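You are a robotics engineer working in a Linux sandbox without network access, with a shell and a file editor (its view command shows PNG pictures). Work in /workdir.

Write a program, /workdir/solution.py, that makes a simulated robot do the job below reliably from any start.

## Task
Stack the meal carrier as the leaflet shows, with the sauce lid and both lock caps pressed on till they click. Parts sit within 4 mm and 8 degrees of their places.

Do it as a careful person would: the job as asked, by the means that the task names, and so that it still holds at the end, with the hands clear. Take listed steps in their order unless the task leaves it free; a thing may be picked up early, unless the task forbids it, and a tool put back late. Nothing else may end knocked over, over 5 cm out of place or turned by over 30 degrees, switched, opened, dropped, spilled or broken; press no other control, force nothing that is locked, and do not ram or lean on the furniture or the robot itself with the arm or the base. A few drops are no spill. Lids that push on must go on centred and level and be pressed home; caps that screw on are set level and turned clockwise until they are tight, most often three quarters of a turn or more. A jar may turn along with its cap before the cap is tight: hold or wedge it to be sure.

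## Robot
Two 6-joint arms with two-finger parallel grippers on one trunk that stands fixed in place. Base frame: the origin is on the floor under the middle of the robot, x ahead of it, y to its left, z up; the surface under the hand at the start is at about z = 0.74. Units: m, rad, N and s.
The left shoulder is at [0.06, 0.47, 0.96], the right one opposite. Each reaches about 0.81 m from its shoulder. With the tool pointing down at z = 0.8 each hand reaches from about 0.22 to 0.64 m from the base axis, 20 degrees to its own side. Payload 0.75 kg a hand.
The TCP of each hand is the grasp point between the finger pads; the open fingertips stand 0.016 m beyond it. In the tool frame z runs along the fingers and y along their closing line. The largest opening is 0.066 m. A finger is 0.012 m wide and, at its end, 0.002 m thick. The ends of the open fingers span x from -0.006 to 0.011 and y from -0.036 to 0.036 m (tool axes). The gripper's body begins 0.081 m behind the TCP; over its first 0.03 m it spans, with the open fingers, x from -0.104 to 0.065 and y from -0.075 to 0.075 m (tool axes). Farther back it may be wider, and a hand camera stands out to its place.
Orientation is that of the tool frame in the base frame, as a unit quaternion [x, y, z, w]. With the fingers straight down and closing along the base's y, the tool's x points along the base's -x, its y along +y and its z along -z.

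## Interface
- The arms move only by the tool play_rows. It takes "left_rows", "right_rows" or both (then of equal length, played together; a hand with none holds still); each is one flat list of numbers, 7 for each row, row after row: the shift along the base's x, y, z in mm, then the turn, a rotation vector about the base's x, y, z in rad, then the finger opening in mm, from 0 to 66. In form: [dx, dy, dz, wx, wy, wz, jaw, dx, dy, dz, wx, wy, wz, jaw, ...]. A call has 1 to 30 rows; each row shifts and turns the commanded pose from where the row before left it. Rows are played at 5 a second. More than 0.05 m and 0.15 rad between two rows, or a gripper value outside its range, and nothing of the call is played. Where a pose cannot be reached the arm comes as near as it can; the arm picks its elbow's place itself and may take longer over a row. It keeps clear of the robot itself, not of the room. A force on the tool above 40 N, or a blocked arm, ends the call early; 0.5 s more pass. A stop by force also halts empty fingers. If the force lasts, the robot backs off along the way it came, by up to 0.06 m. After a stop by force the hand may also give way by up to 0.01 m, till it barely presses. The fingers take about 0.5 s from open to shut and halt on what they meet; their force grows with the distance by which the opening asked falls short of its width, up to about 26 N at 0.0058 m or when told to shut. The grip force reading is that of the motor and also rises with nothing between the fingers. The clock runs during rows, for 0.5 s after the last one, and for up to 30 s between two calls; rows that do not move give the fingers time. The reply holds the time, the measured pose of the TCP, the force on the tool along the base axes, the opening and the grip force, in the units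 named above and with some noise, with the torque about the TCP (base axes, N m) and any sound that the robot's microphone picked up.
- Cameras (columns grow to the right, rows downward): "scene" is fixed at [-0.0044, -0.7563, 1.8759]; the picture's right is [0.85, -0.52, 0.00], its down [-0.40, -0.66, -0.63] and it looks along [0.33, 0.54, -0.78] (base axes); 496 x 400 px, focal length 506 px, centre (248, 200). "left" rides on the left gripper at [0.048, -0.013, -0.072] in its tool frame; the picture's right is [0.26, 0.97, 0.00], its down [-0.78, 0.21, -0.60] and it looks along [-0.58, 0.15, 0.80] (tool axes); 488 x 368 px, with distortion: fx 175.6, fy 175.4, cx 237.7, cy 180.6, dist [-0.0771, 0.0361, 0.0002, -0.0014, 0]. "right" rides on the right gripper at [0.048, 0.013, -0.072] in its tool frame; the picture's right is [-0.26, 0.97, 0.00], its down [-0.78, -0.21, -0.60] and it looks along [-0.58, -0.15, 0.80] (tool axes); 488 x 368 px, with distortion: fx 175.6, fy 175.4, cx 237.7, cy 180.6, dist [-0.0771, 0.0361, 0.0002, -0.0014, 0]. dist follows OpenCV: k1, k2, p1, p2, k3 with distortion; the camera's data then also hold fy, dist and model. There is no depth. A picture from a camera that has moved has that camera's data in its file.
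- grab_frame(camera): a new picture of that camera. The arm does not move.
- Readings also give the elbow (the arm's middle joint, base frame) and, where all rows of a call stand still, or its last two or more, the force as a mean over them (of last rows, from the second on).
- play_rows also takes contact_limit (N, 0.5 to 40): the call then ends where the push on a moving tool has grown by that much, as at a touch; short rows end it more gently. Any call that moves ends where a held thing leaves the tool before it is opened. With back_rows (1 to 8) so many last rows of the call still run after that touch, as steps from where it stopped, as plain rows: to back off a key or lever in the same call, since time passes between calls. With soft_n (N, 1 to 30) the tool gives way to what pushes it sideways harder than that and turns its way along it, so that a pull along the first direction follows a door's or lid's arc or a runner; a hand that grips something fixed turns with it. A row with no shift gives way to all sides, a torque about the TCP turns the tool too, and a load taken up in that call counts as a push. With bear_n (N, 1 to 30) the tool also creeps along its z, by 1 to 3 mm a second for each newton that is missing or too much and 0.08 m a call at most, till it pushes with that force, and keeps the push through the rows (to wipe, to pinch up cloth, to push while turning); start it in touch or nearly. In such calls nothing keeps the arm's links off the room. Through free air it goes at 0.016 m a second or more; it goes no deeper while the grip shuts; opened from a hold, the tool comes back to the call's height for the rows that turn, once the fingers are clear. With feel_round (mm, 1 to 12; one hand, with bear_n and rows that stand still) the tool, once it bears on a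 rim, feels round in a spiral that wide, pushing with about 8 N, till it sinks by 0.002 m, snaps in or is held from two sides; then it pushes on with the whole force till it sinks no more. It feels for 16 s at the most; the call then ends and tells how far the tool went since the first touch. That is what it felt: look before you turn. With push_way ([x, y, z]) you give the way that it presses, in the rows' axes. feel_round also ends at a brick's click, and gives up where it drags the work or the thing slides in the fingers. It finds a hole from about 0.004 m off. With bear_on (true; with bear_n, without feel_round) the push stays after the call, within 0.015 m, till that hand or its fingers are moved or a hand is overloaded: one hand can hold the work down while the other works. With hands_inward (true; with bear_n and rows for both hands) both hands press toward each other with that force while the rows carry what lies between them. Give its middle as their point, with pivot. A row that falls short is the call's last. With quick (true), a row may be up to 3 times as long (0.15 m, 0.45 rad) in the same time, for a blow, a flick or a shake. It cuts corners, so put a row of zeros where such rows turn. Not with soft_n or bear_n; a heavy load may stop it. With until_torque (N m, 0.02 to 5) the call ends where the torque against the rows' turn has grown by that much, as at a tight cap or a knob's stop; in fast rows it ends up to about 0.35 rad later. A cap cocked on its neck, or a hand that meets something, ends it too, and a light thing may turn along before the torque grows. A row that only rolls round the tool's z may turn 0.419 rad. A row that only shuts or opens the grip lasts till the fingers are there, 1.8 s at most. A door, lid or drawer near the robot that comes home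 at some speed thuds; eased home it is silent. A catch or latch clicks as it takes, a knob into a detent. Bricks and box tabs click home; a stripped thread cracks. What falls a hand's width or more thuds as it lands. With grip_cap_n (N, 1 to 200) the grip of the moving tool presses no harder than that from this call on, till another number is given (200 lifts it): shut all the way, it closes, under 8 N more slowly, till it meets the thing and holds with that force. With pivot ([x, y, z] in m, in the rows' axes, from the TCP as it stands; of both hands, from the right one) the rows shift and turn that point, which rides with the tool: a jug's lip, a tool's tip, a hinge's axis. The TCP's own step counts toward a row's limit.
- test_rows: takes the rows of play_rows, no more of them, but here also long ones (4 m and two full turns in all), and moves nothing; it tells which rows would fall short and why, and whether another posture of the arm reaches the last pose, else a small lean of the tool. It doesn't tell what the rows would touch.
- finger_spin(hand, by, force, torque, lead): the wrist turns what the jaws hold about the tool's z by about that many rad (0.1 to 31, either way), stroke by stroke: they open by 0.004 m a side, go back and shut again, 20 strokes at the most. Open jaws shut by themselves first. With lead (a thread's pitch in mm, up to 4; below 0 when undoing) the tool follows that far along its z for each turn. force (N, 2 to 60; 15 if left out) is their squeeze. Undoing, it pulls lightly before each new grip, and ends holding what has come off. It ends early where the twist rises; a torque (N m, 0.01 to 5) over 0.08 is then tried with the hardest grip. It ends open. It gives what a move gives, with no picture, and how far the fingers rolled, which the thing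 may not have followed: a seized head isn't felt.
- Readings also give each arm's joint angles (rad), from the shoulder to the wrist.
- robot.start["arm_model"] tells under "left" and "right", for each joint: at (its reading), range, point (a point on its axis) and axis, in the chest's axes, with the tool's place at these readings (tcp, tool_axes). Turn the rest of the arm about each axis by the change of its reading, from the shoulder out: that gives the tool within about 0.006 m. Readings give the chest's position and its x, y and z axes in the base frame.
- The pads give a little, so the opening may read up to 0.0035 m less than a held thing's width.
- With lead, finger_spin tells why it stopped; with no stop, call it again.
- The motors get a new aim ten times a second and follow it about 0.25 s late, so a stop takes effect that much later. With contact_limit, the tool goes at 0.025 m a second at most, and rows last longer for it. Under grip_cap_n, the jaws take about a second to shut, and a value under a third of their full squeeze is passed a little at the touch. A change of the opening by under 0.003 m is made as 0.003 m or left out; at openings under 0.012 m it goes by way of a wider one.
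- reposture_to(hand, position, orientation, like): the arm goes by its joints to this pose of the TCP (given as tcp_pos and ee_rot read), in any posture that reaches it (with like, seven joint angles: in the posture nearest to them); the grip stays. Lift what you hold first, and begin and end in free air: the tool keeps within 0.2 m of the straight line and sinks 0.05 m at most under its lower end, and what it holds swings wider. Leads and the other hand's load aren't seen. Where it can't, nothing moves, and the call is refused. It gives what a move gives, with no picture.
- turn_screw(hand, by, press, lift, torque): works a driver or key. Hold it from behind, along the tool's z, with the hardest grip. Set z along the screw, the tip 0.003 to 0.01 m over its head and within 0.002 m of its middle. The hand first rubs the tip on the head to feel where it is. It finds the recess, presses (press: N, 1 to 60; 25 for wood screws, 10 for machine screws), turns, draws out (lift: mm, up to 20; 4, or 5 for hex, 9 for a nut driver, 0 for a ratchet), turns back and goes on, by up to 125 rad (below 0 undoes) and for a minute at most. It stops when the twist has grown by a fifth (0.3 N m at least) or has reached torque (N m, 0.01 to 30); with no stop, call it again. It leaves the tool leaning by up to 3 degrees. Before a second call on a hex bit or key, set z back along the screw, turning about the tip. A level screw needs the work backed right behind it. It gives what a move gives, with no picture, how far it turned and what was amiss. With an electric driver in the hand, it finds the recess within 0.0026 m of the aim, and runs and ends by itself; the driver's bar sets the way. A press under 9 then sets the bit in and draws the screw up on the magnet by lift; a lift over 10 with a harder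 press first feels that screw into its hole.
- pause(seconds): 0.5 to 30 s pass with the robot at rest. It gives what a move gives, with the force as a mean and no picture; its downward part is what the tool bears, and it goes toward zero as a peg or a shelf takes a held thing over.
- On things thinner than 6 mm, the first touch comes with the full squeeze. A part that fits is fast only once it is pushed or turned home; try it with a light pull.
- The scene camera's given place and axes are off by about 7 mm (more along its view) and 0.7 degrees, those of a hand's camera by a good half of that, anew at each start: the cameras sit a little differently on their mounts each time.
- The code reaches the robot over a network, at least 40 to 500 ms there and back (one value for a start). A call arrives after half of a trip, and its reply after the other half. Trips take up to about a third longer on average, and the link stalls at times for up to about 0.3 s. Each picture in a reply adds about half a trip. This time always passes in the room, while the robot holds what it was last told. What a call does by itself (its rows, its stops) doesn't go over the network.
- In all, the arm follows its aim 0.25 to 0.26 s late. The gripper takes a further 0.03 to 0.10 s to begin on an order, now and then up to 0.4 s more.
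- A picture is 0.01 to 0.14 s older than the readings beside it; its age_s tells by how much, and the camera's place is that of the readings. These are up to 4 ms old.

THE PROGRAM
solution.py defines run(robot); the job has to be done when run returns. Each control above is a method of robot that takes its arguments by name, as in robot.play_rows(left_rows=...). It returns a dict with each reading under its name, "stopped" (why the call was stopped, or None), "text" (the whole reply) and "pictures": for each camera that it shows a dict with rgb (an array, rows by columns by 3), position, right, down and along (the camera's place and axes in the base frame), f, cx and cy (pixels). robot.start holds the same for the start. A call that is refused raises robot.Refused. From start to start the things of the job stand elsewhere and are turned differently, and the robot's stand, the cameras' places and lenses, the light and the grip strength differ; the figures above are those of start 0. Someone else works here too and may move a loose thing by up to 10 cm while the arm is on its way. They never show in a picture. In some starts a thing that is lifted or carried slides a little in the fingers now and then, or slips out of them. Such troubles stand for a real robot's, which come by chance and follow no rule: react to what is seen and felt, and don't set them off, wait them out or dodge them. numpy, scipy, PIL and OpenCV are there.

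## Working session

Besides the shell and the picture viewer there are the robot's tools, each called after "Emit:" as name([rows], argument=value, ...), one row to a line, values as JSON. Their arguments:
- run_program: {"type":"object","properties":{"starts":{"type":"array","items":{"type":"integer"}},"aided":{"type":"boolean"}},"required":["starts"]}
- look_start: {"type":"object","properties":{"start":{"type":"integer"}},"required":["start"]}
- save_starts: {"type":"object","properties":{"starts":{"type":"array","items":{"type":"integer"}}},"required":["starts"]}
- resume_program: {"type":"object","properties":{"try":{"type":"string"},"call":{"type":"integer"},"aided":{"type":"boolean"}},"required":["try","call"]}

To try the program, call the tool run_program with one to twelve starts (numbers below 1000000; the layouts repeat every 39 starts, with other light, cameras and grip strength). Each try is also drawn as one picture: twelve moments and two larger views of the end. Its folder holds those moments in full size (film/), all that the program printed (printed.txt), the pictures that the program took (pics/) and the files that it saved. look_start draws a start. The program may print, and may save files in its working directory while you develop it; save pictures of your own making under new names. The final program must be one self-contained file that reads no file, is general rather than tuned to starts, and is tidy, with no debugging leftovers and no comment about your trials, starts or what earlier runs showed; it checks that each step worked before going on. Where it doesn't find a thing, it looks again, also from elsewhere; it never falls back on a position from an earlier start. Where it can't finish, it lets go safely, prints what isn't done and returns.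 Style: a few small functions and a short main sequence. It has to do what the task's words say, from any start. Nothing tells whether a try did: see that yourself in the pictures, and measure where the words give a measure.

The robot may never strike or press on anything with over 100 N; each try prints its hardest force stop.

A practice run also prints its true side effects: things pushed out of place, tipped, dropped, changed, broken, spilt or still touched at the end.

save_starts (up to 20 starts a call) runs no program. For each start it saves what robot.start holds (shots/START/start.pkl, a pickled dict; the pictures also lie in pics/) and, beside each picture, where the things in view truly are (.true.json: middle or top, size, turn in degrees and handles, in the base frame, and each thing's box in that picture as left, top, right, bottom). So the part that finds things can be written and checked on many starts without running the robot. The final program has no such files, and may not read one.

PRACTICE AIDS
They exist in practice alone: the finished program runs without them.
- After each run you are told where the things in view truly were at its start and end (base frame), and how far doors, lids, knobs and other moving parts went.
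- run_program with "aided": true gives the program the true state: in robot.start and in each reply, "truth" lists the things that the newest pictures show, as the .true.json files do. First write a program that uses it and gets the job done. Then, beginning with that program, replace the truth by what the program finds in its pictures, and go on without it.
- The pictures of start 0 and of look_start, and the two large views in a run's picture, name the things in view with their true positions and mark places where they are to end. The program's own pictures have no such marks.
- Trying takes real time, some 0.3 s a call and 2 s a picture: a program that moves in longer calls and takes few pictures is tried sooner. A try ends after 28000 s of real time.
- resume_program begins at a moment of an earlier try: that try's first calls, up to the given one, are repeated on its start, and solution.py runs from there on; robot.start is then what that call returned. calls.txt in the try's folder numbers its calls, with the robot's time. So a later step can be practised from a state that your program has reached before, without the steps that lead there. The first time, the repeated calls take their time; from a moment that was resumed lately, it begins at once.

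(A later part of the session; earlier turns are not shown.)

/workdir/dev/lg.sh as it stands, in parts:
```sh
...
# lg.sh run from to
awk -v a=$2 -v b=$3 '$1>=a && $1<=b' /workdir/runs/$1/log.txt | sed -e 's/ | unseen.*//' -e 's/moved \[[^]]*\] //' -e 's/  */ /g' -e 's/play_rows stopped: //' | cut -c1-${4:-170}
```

View /workdir/v/dbg.png

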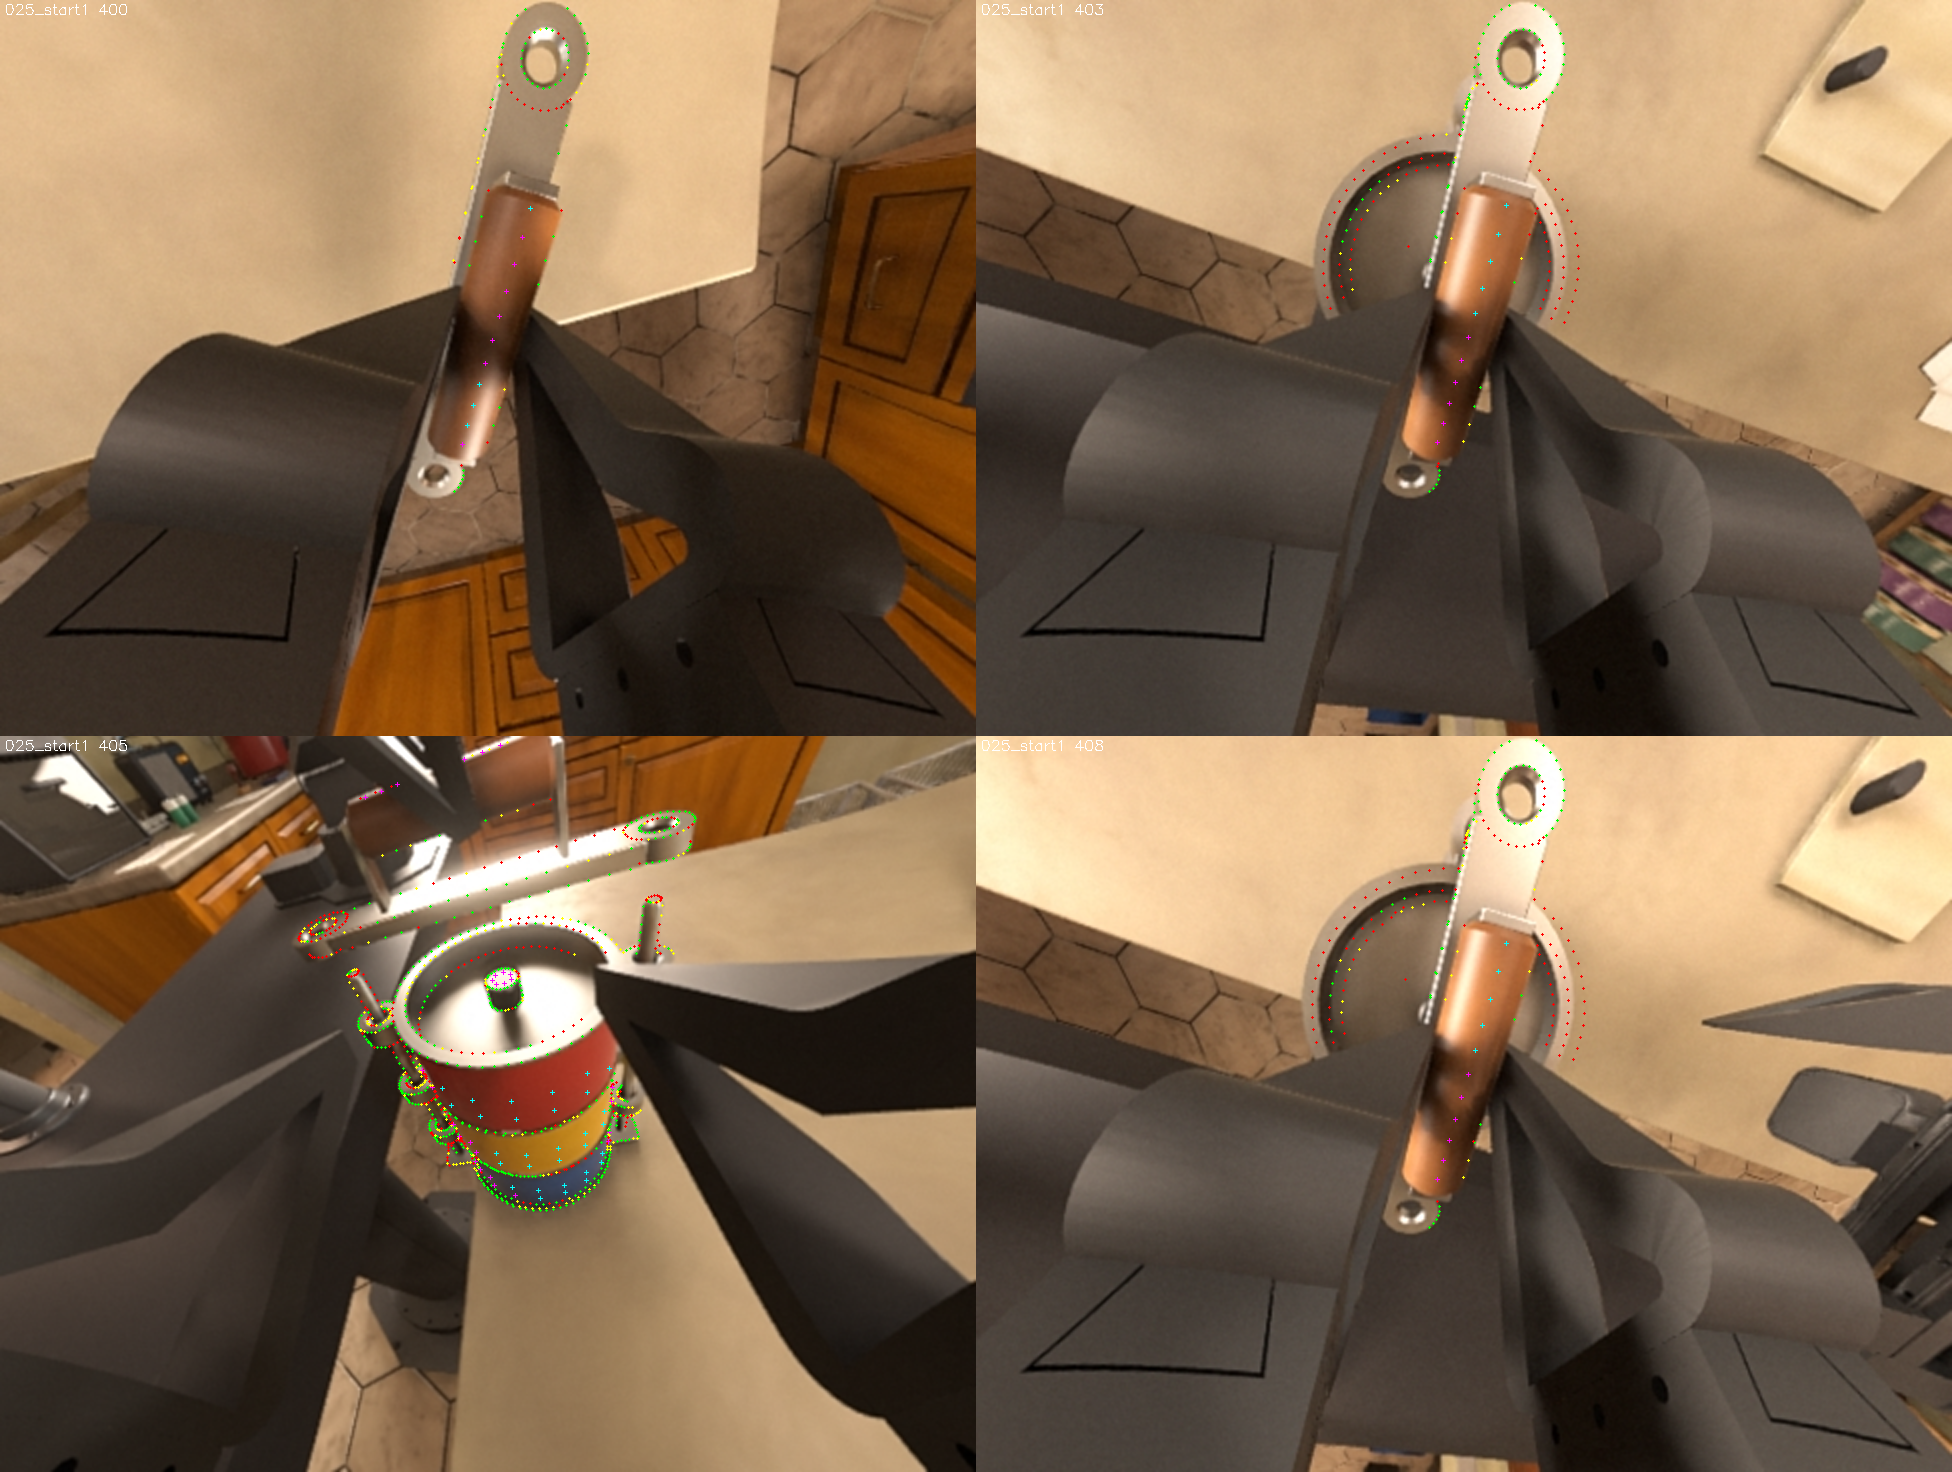

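```bash
cd /workdir; grep -E 'look l|STACK|aside|pick' runs/025_start1/log.txt | sed -e 's/ | unseen.*//' -e 's/  */ /g' -e 's/ foot[0-9]*//g'| cut -c1-150 | awk '$1<405' | head -90; cat dev/rp.py
```

```text
 38 64.0 aside handle
 38 64.0 pick handle left tilt 0
 40 97.6 look l q0.45 w157 moved [0.6 1.2 0.1] handle err[2.2 -0.4 0.2] y-0.2 t0/0 true[297 56]
 42 100.9 look l q0.49 w133 moved [0.0 -0.1 0.0] handle err[2.3 -0.4 0.2] y-0.2 t0/0 true[297 56]
 44 103.8 look l q0.49 w111 moved [0.1 0.0 0.0] handle err[2.3 -0.3 0.2] y-0.1 t0/0 true[297 56]
 48 109.3 look l q0.59 w62 moved [0.7 0.1 0.2] handle err[1.8 -0.3 1.0] y0.2 t1/0 true[297 56]
 50 116.8 look l q0.49 w62 moved [1.8 2.1 -1.5] handle err[2.2 3.6 2.2] y0.5 t0/2 true[392 483]
 55 125.4 look l q0.49 w156 moved [1.6 0.2 -0.0] handle err[2.3 3.7 -0.0] y-0.4 t0/0 true[390 484]
 55 125.4 aside sauce lid
 55 125.4 pick sauce lid right tilt 0
 72 162.8 pick frame left tilt 60
 75 171.8 look l q0.65 w127 moved [-1.5 1.5 0.2] frame err[2.0 -0.4 -0.1] y-0.3 t0/0 true[533 36]
 77 175.1 look l q0.71 w84 moved [-0.2 -0.3 0.0] frame err[1.8 -0.7 -0.1] y-0.1 t0/0 true[533 36]
 79 177.9 look l q0.72 w77 moved [-0.2 -0.1 0.0] frame err[1.8 -0.8 -0.1] y-0.1 t0/0 true[533 36]
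 95 204.4 STACK blue pot
 95 204.4 pick blue pot left tilt 25
 97 209.7 look l q0.57 w197 moved [-0.9 0.1 0.0] blue pot err[1.4 0.6 0.5] y0.2 t0/0 true[386 286]
 99 213.2 look l q0.61 w172 moved [0.1 -0.1 0.1] blue pot err[1.5 0.5 0.6] y0.1 t0/0 true[386 286]
 101 216.0 look l q0.56 w121 moved [-0.2 -0.1 0.0] blue pot err[1.3 0.4 0.6] y-0.0 t0/0 true[386 286]
 104 220.3 look l q0.51 w170 moved [2.3 2.5 0.5] blue pot err[1.7 0.4 1.6] y0.2 t2/1 true[388 288]
 106 225.0 look l q0.51 w179 moved [-0.8 0.3 1.3] blue pot err[0.9 -2.9 3.1] y-0.6 t1/0 true[303 2]
 111 234.6 look l q0.51 w178 moved [-0.0 -0.3 0.6] blue pot err[1.2 -1.5 1.6] y-0.2 t0/1 true[305 0]
 118 243.9 look l q0.54 w175 moved [0.4 0.0 -0.1] blue pot err[0.7 -1.8 1.1] y-0.2 t0/1 true[306 1] | q0.49 frame err[0.4 -2.1 0.1] y0.0 t0/0 true[305
 125 259.2 look l q0.59 w181 moved [0.7 -0.0 -0.3] blue pot err[1.1 -1.5 0.7] y0.4 t0/0 true[305 -1] | q0.62 frame err[0.6 -2.5 0.1] y-0.0 t0/0 true[3
 126 259.2 STACK divider
 126 259.2 pick divider right tilt 15
 144 294.5 look l unseen moved [0.0 0.1 -0.1] divider err[1.7 -2.1 0.5] y0.1 t1/0 true[296 -4] | q0.52 blue pot err[1.1 -1.8 0.6] y0.1 t0/0 true[305 -
 148 303.1 look l q0.61 w57 moved [-1.2 0.7 1.3] divider err[0.6 -1.7 1.3] y0.3 t0/0 true[305 -1] | q0.55 blue pot err[0.5 -1.5 0.7] y0.1 t0/0 true[30
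 152 308.6 look l q0.63 w46 moved [-0.6 0.7 -0.1] divider err[-0.5 -1.5 0.4] y0.5 t1/0 true[307 -2] | q0.55 blue pot err[-0.0 -1.3 0.8] y0.0 t0/0 true
 159 319.8 look l q0.67 w36 moved [-0.2 0.1 0.1] divider err[-1.1 -0.2 0.5] y-0.2 t0/0 true[306 -2] | q0.54 blue pot err[0.0 -1.1 0.8] y-0.0 t0/0 true
 159 319.8 STACK lid
 159 319.8 pick lid right tilt 25
 174 353.1 look l unseen moved [-0.0 -0.0 -0.0] lid err[2.9 -0.6 4.2] y0.0 t0/1 true[300 -4] | q0.56 blue pot err[0.3 -1.7 0.8] y-0.4 t0/0 true[305 -1
 178 361.7 look l q0.54 w162 moved [-0.7 -1.4 -1.0] lid err[0.6 -1.8 2.0] y0.0 t0/1 true[303 0] | q0.54 blue pot err[0.6 -2.1 0.8] y-0.6 t0/0 true[305
 189 375.8 look l q0.53 w159 moved [0.5 -1.0 0.8] lid err[0.7 -3.4 1.5] y0.0 t1/1 true[306 0] | q0.47 blue pot err[0.2 -3.6 0.8] y0.2 t0/0 true[306 0]
 194 382.5 look l q0.52 w183 moved [0.5 -0.1 0.5] lid err[0.9 -3.7 0.8] y0.0 t0/0 true[306 1] | q0.50 blue pot err[0.4 -3.5 0.9] y0.2 t0/0 true[306 0]
 194 382.5 STACK yellow pot
 194 382.5 pick yellow pot left tilt 0
 198 396.1 look l q0.66 w263 moved [-2.9 0.9 0.0] yellow pot err[1.7 1.1 0.5] y-0.0 t0/0 true[592 227]
 200 399.4 look l q0.67 w254 moved [-0.2 0.2 0.0] yellow pot err[1.4 1.3 0.5] y-0.1 t0/0 true[592 227]
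 202 402.3 look l q0.72 w149 moved [-0.4 -0.1 -0.0] yellow pot err[1.0 1.2 0.5] y-0.1 t0/0 true[592 227]
 206 408.0 look l q0.70 w138 moved [-0.9 0.2 -0.5] yellow pot err[0.8 1.3 -0.4] y-0.7 t1/1 true[591 227]
 208 413.6 look l q0.62 w144 moved [-0.5 -0.2 -0.1] yellow pot err[0.8 -3.6 1.9] y-1.3 t0/0 true[303 0] | q0.73 frame err[1.2 -2.6 -0.1] y0.2 t0/0 tru
 213 423.2 look l q0.63 w142 moved [-0.4 -0.5 -0.3] yellow pot err[1.0 -2.7 1.7] y-0.8 t0/0 true[306 0] | q0.79 frame err[1.4 -2.6 -0.0] y0.1 t0/0 tru
 217 428.8 look l q0.64 w141 moved [-0.3 -0.2 -0.2] yellow pot err[1.4 -2.9 2.3] y-0.3 t0/0 true[305 1] | q0.80 frame err[1.9 -2.4 -0.1] y0.1 t0/0 tru
 224 441.8 look l q0.63 w267 moved [-0.2 0.2 0.0] yellow pot err[2.1 -2.6 0.9] y0.4 t0/0 true[305 1] | q0.69 frame err[2.3 -1.8 -0.1] y0.2 t0/0 true[3
 225 441.8 STACK sauce tub
 225 441.8 pick sauce tub right tilt 0
 241 480.9 look l unseen moved [-0.1 -0.3 0.0] sauce tub err[1.8 -2.7 0.9] y0.0 t2/1 true[302 0] | q0.48 yellow pot err[2.3 -2.7 1.1] y0.5 t0/0 true[3
 245 489.4 look l q0.51 w63 moved [0.7 -0.9 0.7] sauce tub err[3.2 -3.4 1.6] y0.0 t1/0 true[309 -1] | q0.43 yellow pot err[2.7 -3.3 1.0] y0.7 t0/0 tru
 253 500.1 look l q0.52 w51 moved [0.5 -1.1 0.6] sauce tub err[3.1 -3.4 1.5] y0.0 t0/1 true[304 0] | q0.41 yellow pot err[3.4 -4.2 1.0] y0.8 t0/0 true
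 258 507.0 look l q0.76 w78 moved [0.6 -1.5 1.2] sauce tub err[3.6 -4.7 1.6] y0.0 t1/0 true[305 0] | q0.43 yellow pot err[3.2 -3.3 1.0] y-0.1 t0/0 tru
 258 507.0 STACK sauce lid
 258 507.0 pick sauce lid right tilt 0
 274 538.9 look l unseen moved [0.0 0.0 0.1] sauce lid err[3.2 -3.9 0.2] y0.0 t1/2 true[303 -3] | q0.65 sauce tub err[3.2 -3.7 1.8] y0.0 t1/0 true[305
 278 546.8 look l q0.57 w60 moved [-0.7 0.1 0.5] sauce lid err[2.0 -2.8 0.9] y0.0 t1/1 true[304 -2] | q0.57 sauce tub err[2.4 -3.5 1.8] y0.0 t1/0 true
 285 555.3 look l q0.50 w59 moved [-0.7 0.2 0.3] sauce lid err[1.2 -2.5 1.2] y0.0 t1/2 true[305 -2]
 292 566.4 look l q0.56 w65 moved [-0.1 -0.1 0.0] sauce lid err[1.9 -2.3 1.6] y0.0 t1/0 true[304 -1]
 292 566.4 STACK lid
 292 566.4 pick lid right tilt 25
 309 605.9 look l unseen moved [-0.0 -0.0 -0.0] lid err[3.6 -2.0 2.3] y0.0 t1/2 true[300 -4] | q0.47 yellow pot err[2.2 -2.1 1.0] y0.1 t0/0 true[304 -
 313 612.2 look l q0.49 w160 moved [-0.0 -0.4 0.4] lid err[2.4 -1.7 3.3] y0.0 t0/1 true[303 -1] | q0.38 yellow pot err[2.4 -2.4 1.0] y0.3 t0/0 true[30
 318 618.8 look l q0.53 w162 moved [0.8 -0.5 0.9] lid err[1.9 -2.2 2.8] y0.0 t1/0 true[305 -1] | q0.32 yellow pot err[3.4 -3.0 0.9] y0.3 t0/0 true[304
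 323 625.5 look l q0.59 w186 moved [0.1 1.3 3.2] lid err[2.7 -2.0 3.6] y0.0 t1/0 true[305 0] | q0.36 yellow pot err[2.4 -3.9 0.9] y0.3 t0/0 true[305 0
 323 625.5 STACK red pot
 323 625.5 pick red pot left tilt 0
 326 634.9 look l q0.53 w177 moved [-2.7 -1.3 0.1] red pot err[2.3 2.0 0.3] y0.6 t0/0 true[528 466]
 328 638.9 look l q0.60 w115 moved [-0.0 -0.0 0.1] red pot err[2.3 1.9 0.4] y0.5 t0/0 true[528 466]
 330 641.6 look l q0.63 w84 moved [-0.1 -0.1 0.1] red pot err[2.2 1.8 0.4] y0.5 t0/0 true[528 466]
 334 647.0 look l q0.58 w93 moved [-0.8 -0.3 0.4] red pot err[2.2 1.5 0.5] y0.5 t1/1 true[525 466]
 336 652.7 look l q0.53 w106 moved [1.7 1.1 0.9] red pot err[3.0 -2.7 1.8] y0.9 t1/1 true[304 1] | q0.37 frame err[2.5 -3.8 -0.1] y0.0 t0/0 true[305 0
 341 662.2 look l q0.57 w108 moved [-0.0 0.0 0.3] red pot err[2.2 -2.8 0.7] y0.9 t0/1 true[305 -2] | q0.45 frame err[2.2 -3.4 -0.0] y0.0 t0/0 true[305
 347 670.3 look l q0.60 w91 moved [-0.1 0.2 0.6] red pot err[1.2 -3.2 1.2] y0.8 t1/0 true[305 0] | q0.40 frame err[1.9 -3.7 -0.0] y-0.4 t0/0 true[305 
 354 681.3 look l q0.63 w174 moved [-0.2 0.3 -0.2] red pot err[-0.1 -4.1 0.7] y0.0 t0/0 true[306 0] | q0.40 frame err[1.0 -4.4 -0.1] y-0.2 t0/0 true[3
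 355 681.3 STACK lid
 355 681.3 pick lid right tilt 15
 372 717.3 look l q0.49 w95 moved [-1.5 0.1 -2.9] lid err[1.6 -2.6 1.9] y0.0 t0/1 true[298 -4] | q0.48 red pot err[0.2 -4.2 0.9] y0.0 t0/0 true[306 0]
 376 721.4 look l q0.56 w151 moved [0.2 -0.2 1.3] lid err[2.2 -3.5 1.2] y0.0 t0/1 true[304 -1] | q0.47 red pot err[0.7 -4.2 0.9] y-0.2 t0/0 true[306 0
 384 732.2 look l q0.56 w151 moved [-0.1 -0.6 1.0] lid err[2.2 -3.7 1.6] y0.0 t1/0 true[305 -1] | q0.32 red pot err[1.5 -3.9 1.0] y-0.4 t0/0 true[305 
 389 739.0 look l q0.60 w187 moved [0.0 -0.4 1.0] lid err[1.7 -4.8 1.4] y0.0 t0/0 true[305 -1] | q0.36 red pot err[2.0 -4.3 1.2] y-0.4 t0/0 true[305 -
 389 739.0 STACK handle
 389 739.0 pick handle left tilt 15
 392 749.8 look l q0.49 w156 moved [-0.5 -0.1 0.1] handle err[0.8 2.7 0.1] y-0.4 t0/0 true[390 484]
 394 753.7 look l q0.55 w165 moved [-0.5 -0.2 0.1] handle err[0.2 2.4 0.2] y-0.4 t0/0 true[390 484]
 396 756.5 look l q0.62 w158 moved [-0.5 -0.5 0.0] handle err[-0.3 1.8 0.2] y-0.5 t0/0 true[390 484]
 400 762.0 look l q0.57 w93 moved [0.3 -0.6 -0.1] handle err[-0.1 0.7 0.3] y-0.3 t2/1 true[390 486]
 403 771.2 look l q0.67 w93 moved [2.0 1.6 1.8] handle err[3.6 0.1 0.9] y-0.4 t0/2 true[301 -3]
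"""open-loop replay of a run's looks with the present estimator"""
from dbg import *
import lib
SHOW=eval(os.environ.get('SHOW','[]'));IMS=[]
def crop(view,part,im,n,k=3,w=760,h=520):
    px=view.pixels(carry(inv(view.pose),part.skin()[::10]))*k;c=(px.min(0)+px.max(0))/2
    x=int(np.clip(c[0]-w/2,0,im.shape[1]-w));y=int(np.clip(c[1]-h/2,0,im.shape[0]-h));im=im[y:y+h,x:x+w].copy();cv2.putText(im,str(n),(4,14),0,.5,(255,255,255),1);return im
def replay(name,verbose=0,stop=9999):
    R=Run(name);ns=sorted(n for n in R.snaps if n in R.files and n<=stop);cell,_,_=R.restore(ns[0]);B=cell.world.belief.bodies
    _,steps=list_parts(World());idx={p.belief.bodies.index(p)+4:(s.base.belief.bodies.index(s.base)+4,s) for p,s in steps}
    P=lambda n,i:R.snaps[n][4][1][i]
    def spose(n,i):
        d=P(n,i);pa=d['parent'][1]
        if pa is None: return d['local']
        return (B[pa].pose() if pa in(0,2) else spose(n,pa))@d['local']
    last=None;truth={};out=[];lastpart=None
    for n in ns:
        R.n=n;_,_,side,ip,_=R.snaps[n];arm=cell.arms[side=='right'];part=B[ip];R.truth=R.calls[n][4].get('truth') or []
        for a in cell.arms:
            d=P(n,B.index(a));a.q,a.width=d['q'],d['width']
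        found=last and any(last<k<n for k in R.files)
        for i,b in enumerate(B):
            if not isinstance(b,Part) or not last: continue
            pa=P(n,i)['parent'][1];now=B[pa] if pa is not None else None;loc=P(n,i)['local']
            if isinstance(now,Arm) and b.parent is not now:
                b.reset(now.pose()@loc,SLIDE*[1.5,.5,3 if b.shape.turns else 1,.6,1,.6],now,inv(loc)@b.hold.pads);now.held=b
            elif isinstance(b.parent,Arm) and now is not b.parent:
                b.parent.held=None
                if now: b.reset(now.pose()@loc,b.doubt(*SEATED),now);b.seat=loc
                else: b.reset(loc,b.doubt(.1,4,4,.2))
            elif found and now is None and size((loc-b.pose())[:3,3])>.006 or found and now is None and b.parent: b.reset(loc,b.doubt(.1 if tilt_of(loc)<.01 else 4,2,3,.3 if tilt_of(loc)<.01 else 3))
        base=B[idx[ip][0]] if ip in idx else None
        over=part.parent is not None and isinstance(part.parent,Arm) and base and size((part.pose()-base.pose())[:2,3])<.03
        pair=last==n-1
        if over and not pair:
            k=R.calls[n-1][3];touch=len(k.get(part.parent.side+'_rows',[]))==49
            lib.inspect_loosen(cell,part,base,touch)
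        elif not part.parent and part is not lastpart: part.loosen(part.doubt(.3,2,3,.3))
        k0=len(RIV);view=Cell.grab(cell,arm);cell.grab=lambda a:view;q=cell.look(arm,part)
        if n in SHOW: IMS.append(crop(view,part,overlay(cell,view,[part]+([base] if over else []),3),n))
        out+=[("riv",n,*x) for x in RIV[k0:] if x[3]>max(.36,x[2]*1.1+2.5/x[4])]
        if pair and isinstance(part.parent,Part) and hasattr(part,'pin'):
            out.append(('seat',n,part.name,size((inv(base.pose()@part.seat)@part.pose())[:3,3])/MM,tilt_of(inv(base.pose())@part.pose())/DEG))
            part.pin(part.seat)
        for p in cell.world.others():
            c=[t for t in R.truth if t['name']==NAMES.get(p.name,p.name)]
            m=carry(p.pose(),(p.shape.skin.min(0)+p.shape.skin.max(0))[None]/2)[0]
            c=[t for t in c if size(m-t['centre'])<.025]
            if c: truth[p]=min(c,key=lambda t:size(m-t['centre']))
        def E(p):
            t=truth[p];m=carry(p.pose(),(p.shape.skin.min(0)+p.shape.skin.max(0))[None]/2)[0]
            return np.r_[(m-t['centre'])/MM,(yaw_of(p.pose())/DEG-t['yaw']+90)%180-90 if p.shape.turns else 0,tilt_of(p.pose())/DEG-t['tilt']]
        if over and part in truth and base in truth:
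            e,f=E(part),E(base);r=e-f*[1,1,1,bool(part.shape.turns),0]
            if 'cap' in part.name:
                v=(part.pose()-base.pose())[:2,3];r[:2]-=f[3]*DEG*np.array([-v[1],v[0]])/MM
            if pair: out.append(('rel',n,part.name,r))
            if verbose or pair: print(name[4:],n,side[0],part.name,'q%.2f'%(q or 0),r.round(1),'!!!' if size(r[:2])+abs(r[3])*1.2>2 else '',flush=True) if verbose else 0
        elif verbose>1 and part in truth: print(n,side[0],part.name,'q%.2f'%(q or 0),E(part).round(1))
        last,lastpart=n,part
    return out
if __name__=='__main__':
    for a in sys.argv[2:]:
        o=replay(a,int(sys.argv[1]),max(SHOW+[0]) or 9999);r=np.array([x[3] for x in o if x[0]=='rel'])
        print(a,'n',len(r),'rms',np.sqrt((r**2).mean(0)).round(2),'bad',[(x[1],x[2],x[3].round(1).tolist()) for x in o if x[0]=='rel' and size(x[3][:2])+abs(x[3][3])*1.2>2.2],'\n  rivals',['%d %s %s %.2f %.2f w%d %.1fmm %.0fd'%x[1:] for x in o if x[0]=='riv'],flush=True)
    if IMS: tile(IMS,2,'/workdir/v/dbg.png')
```

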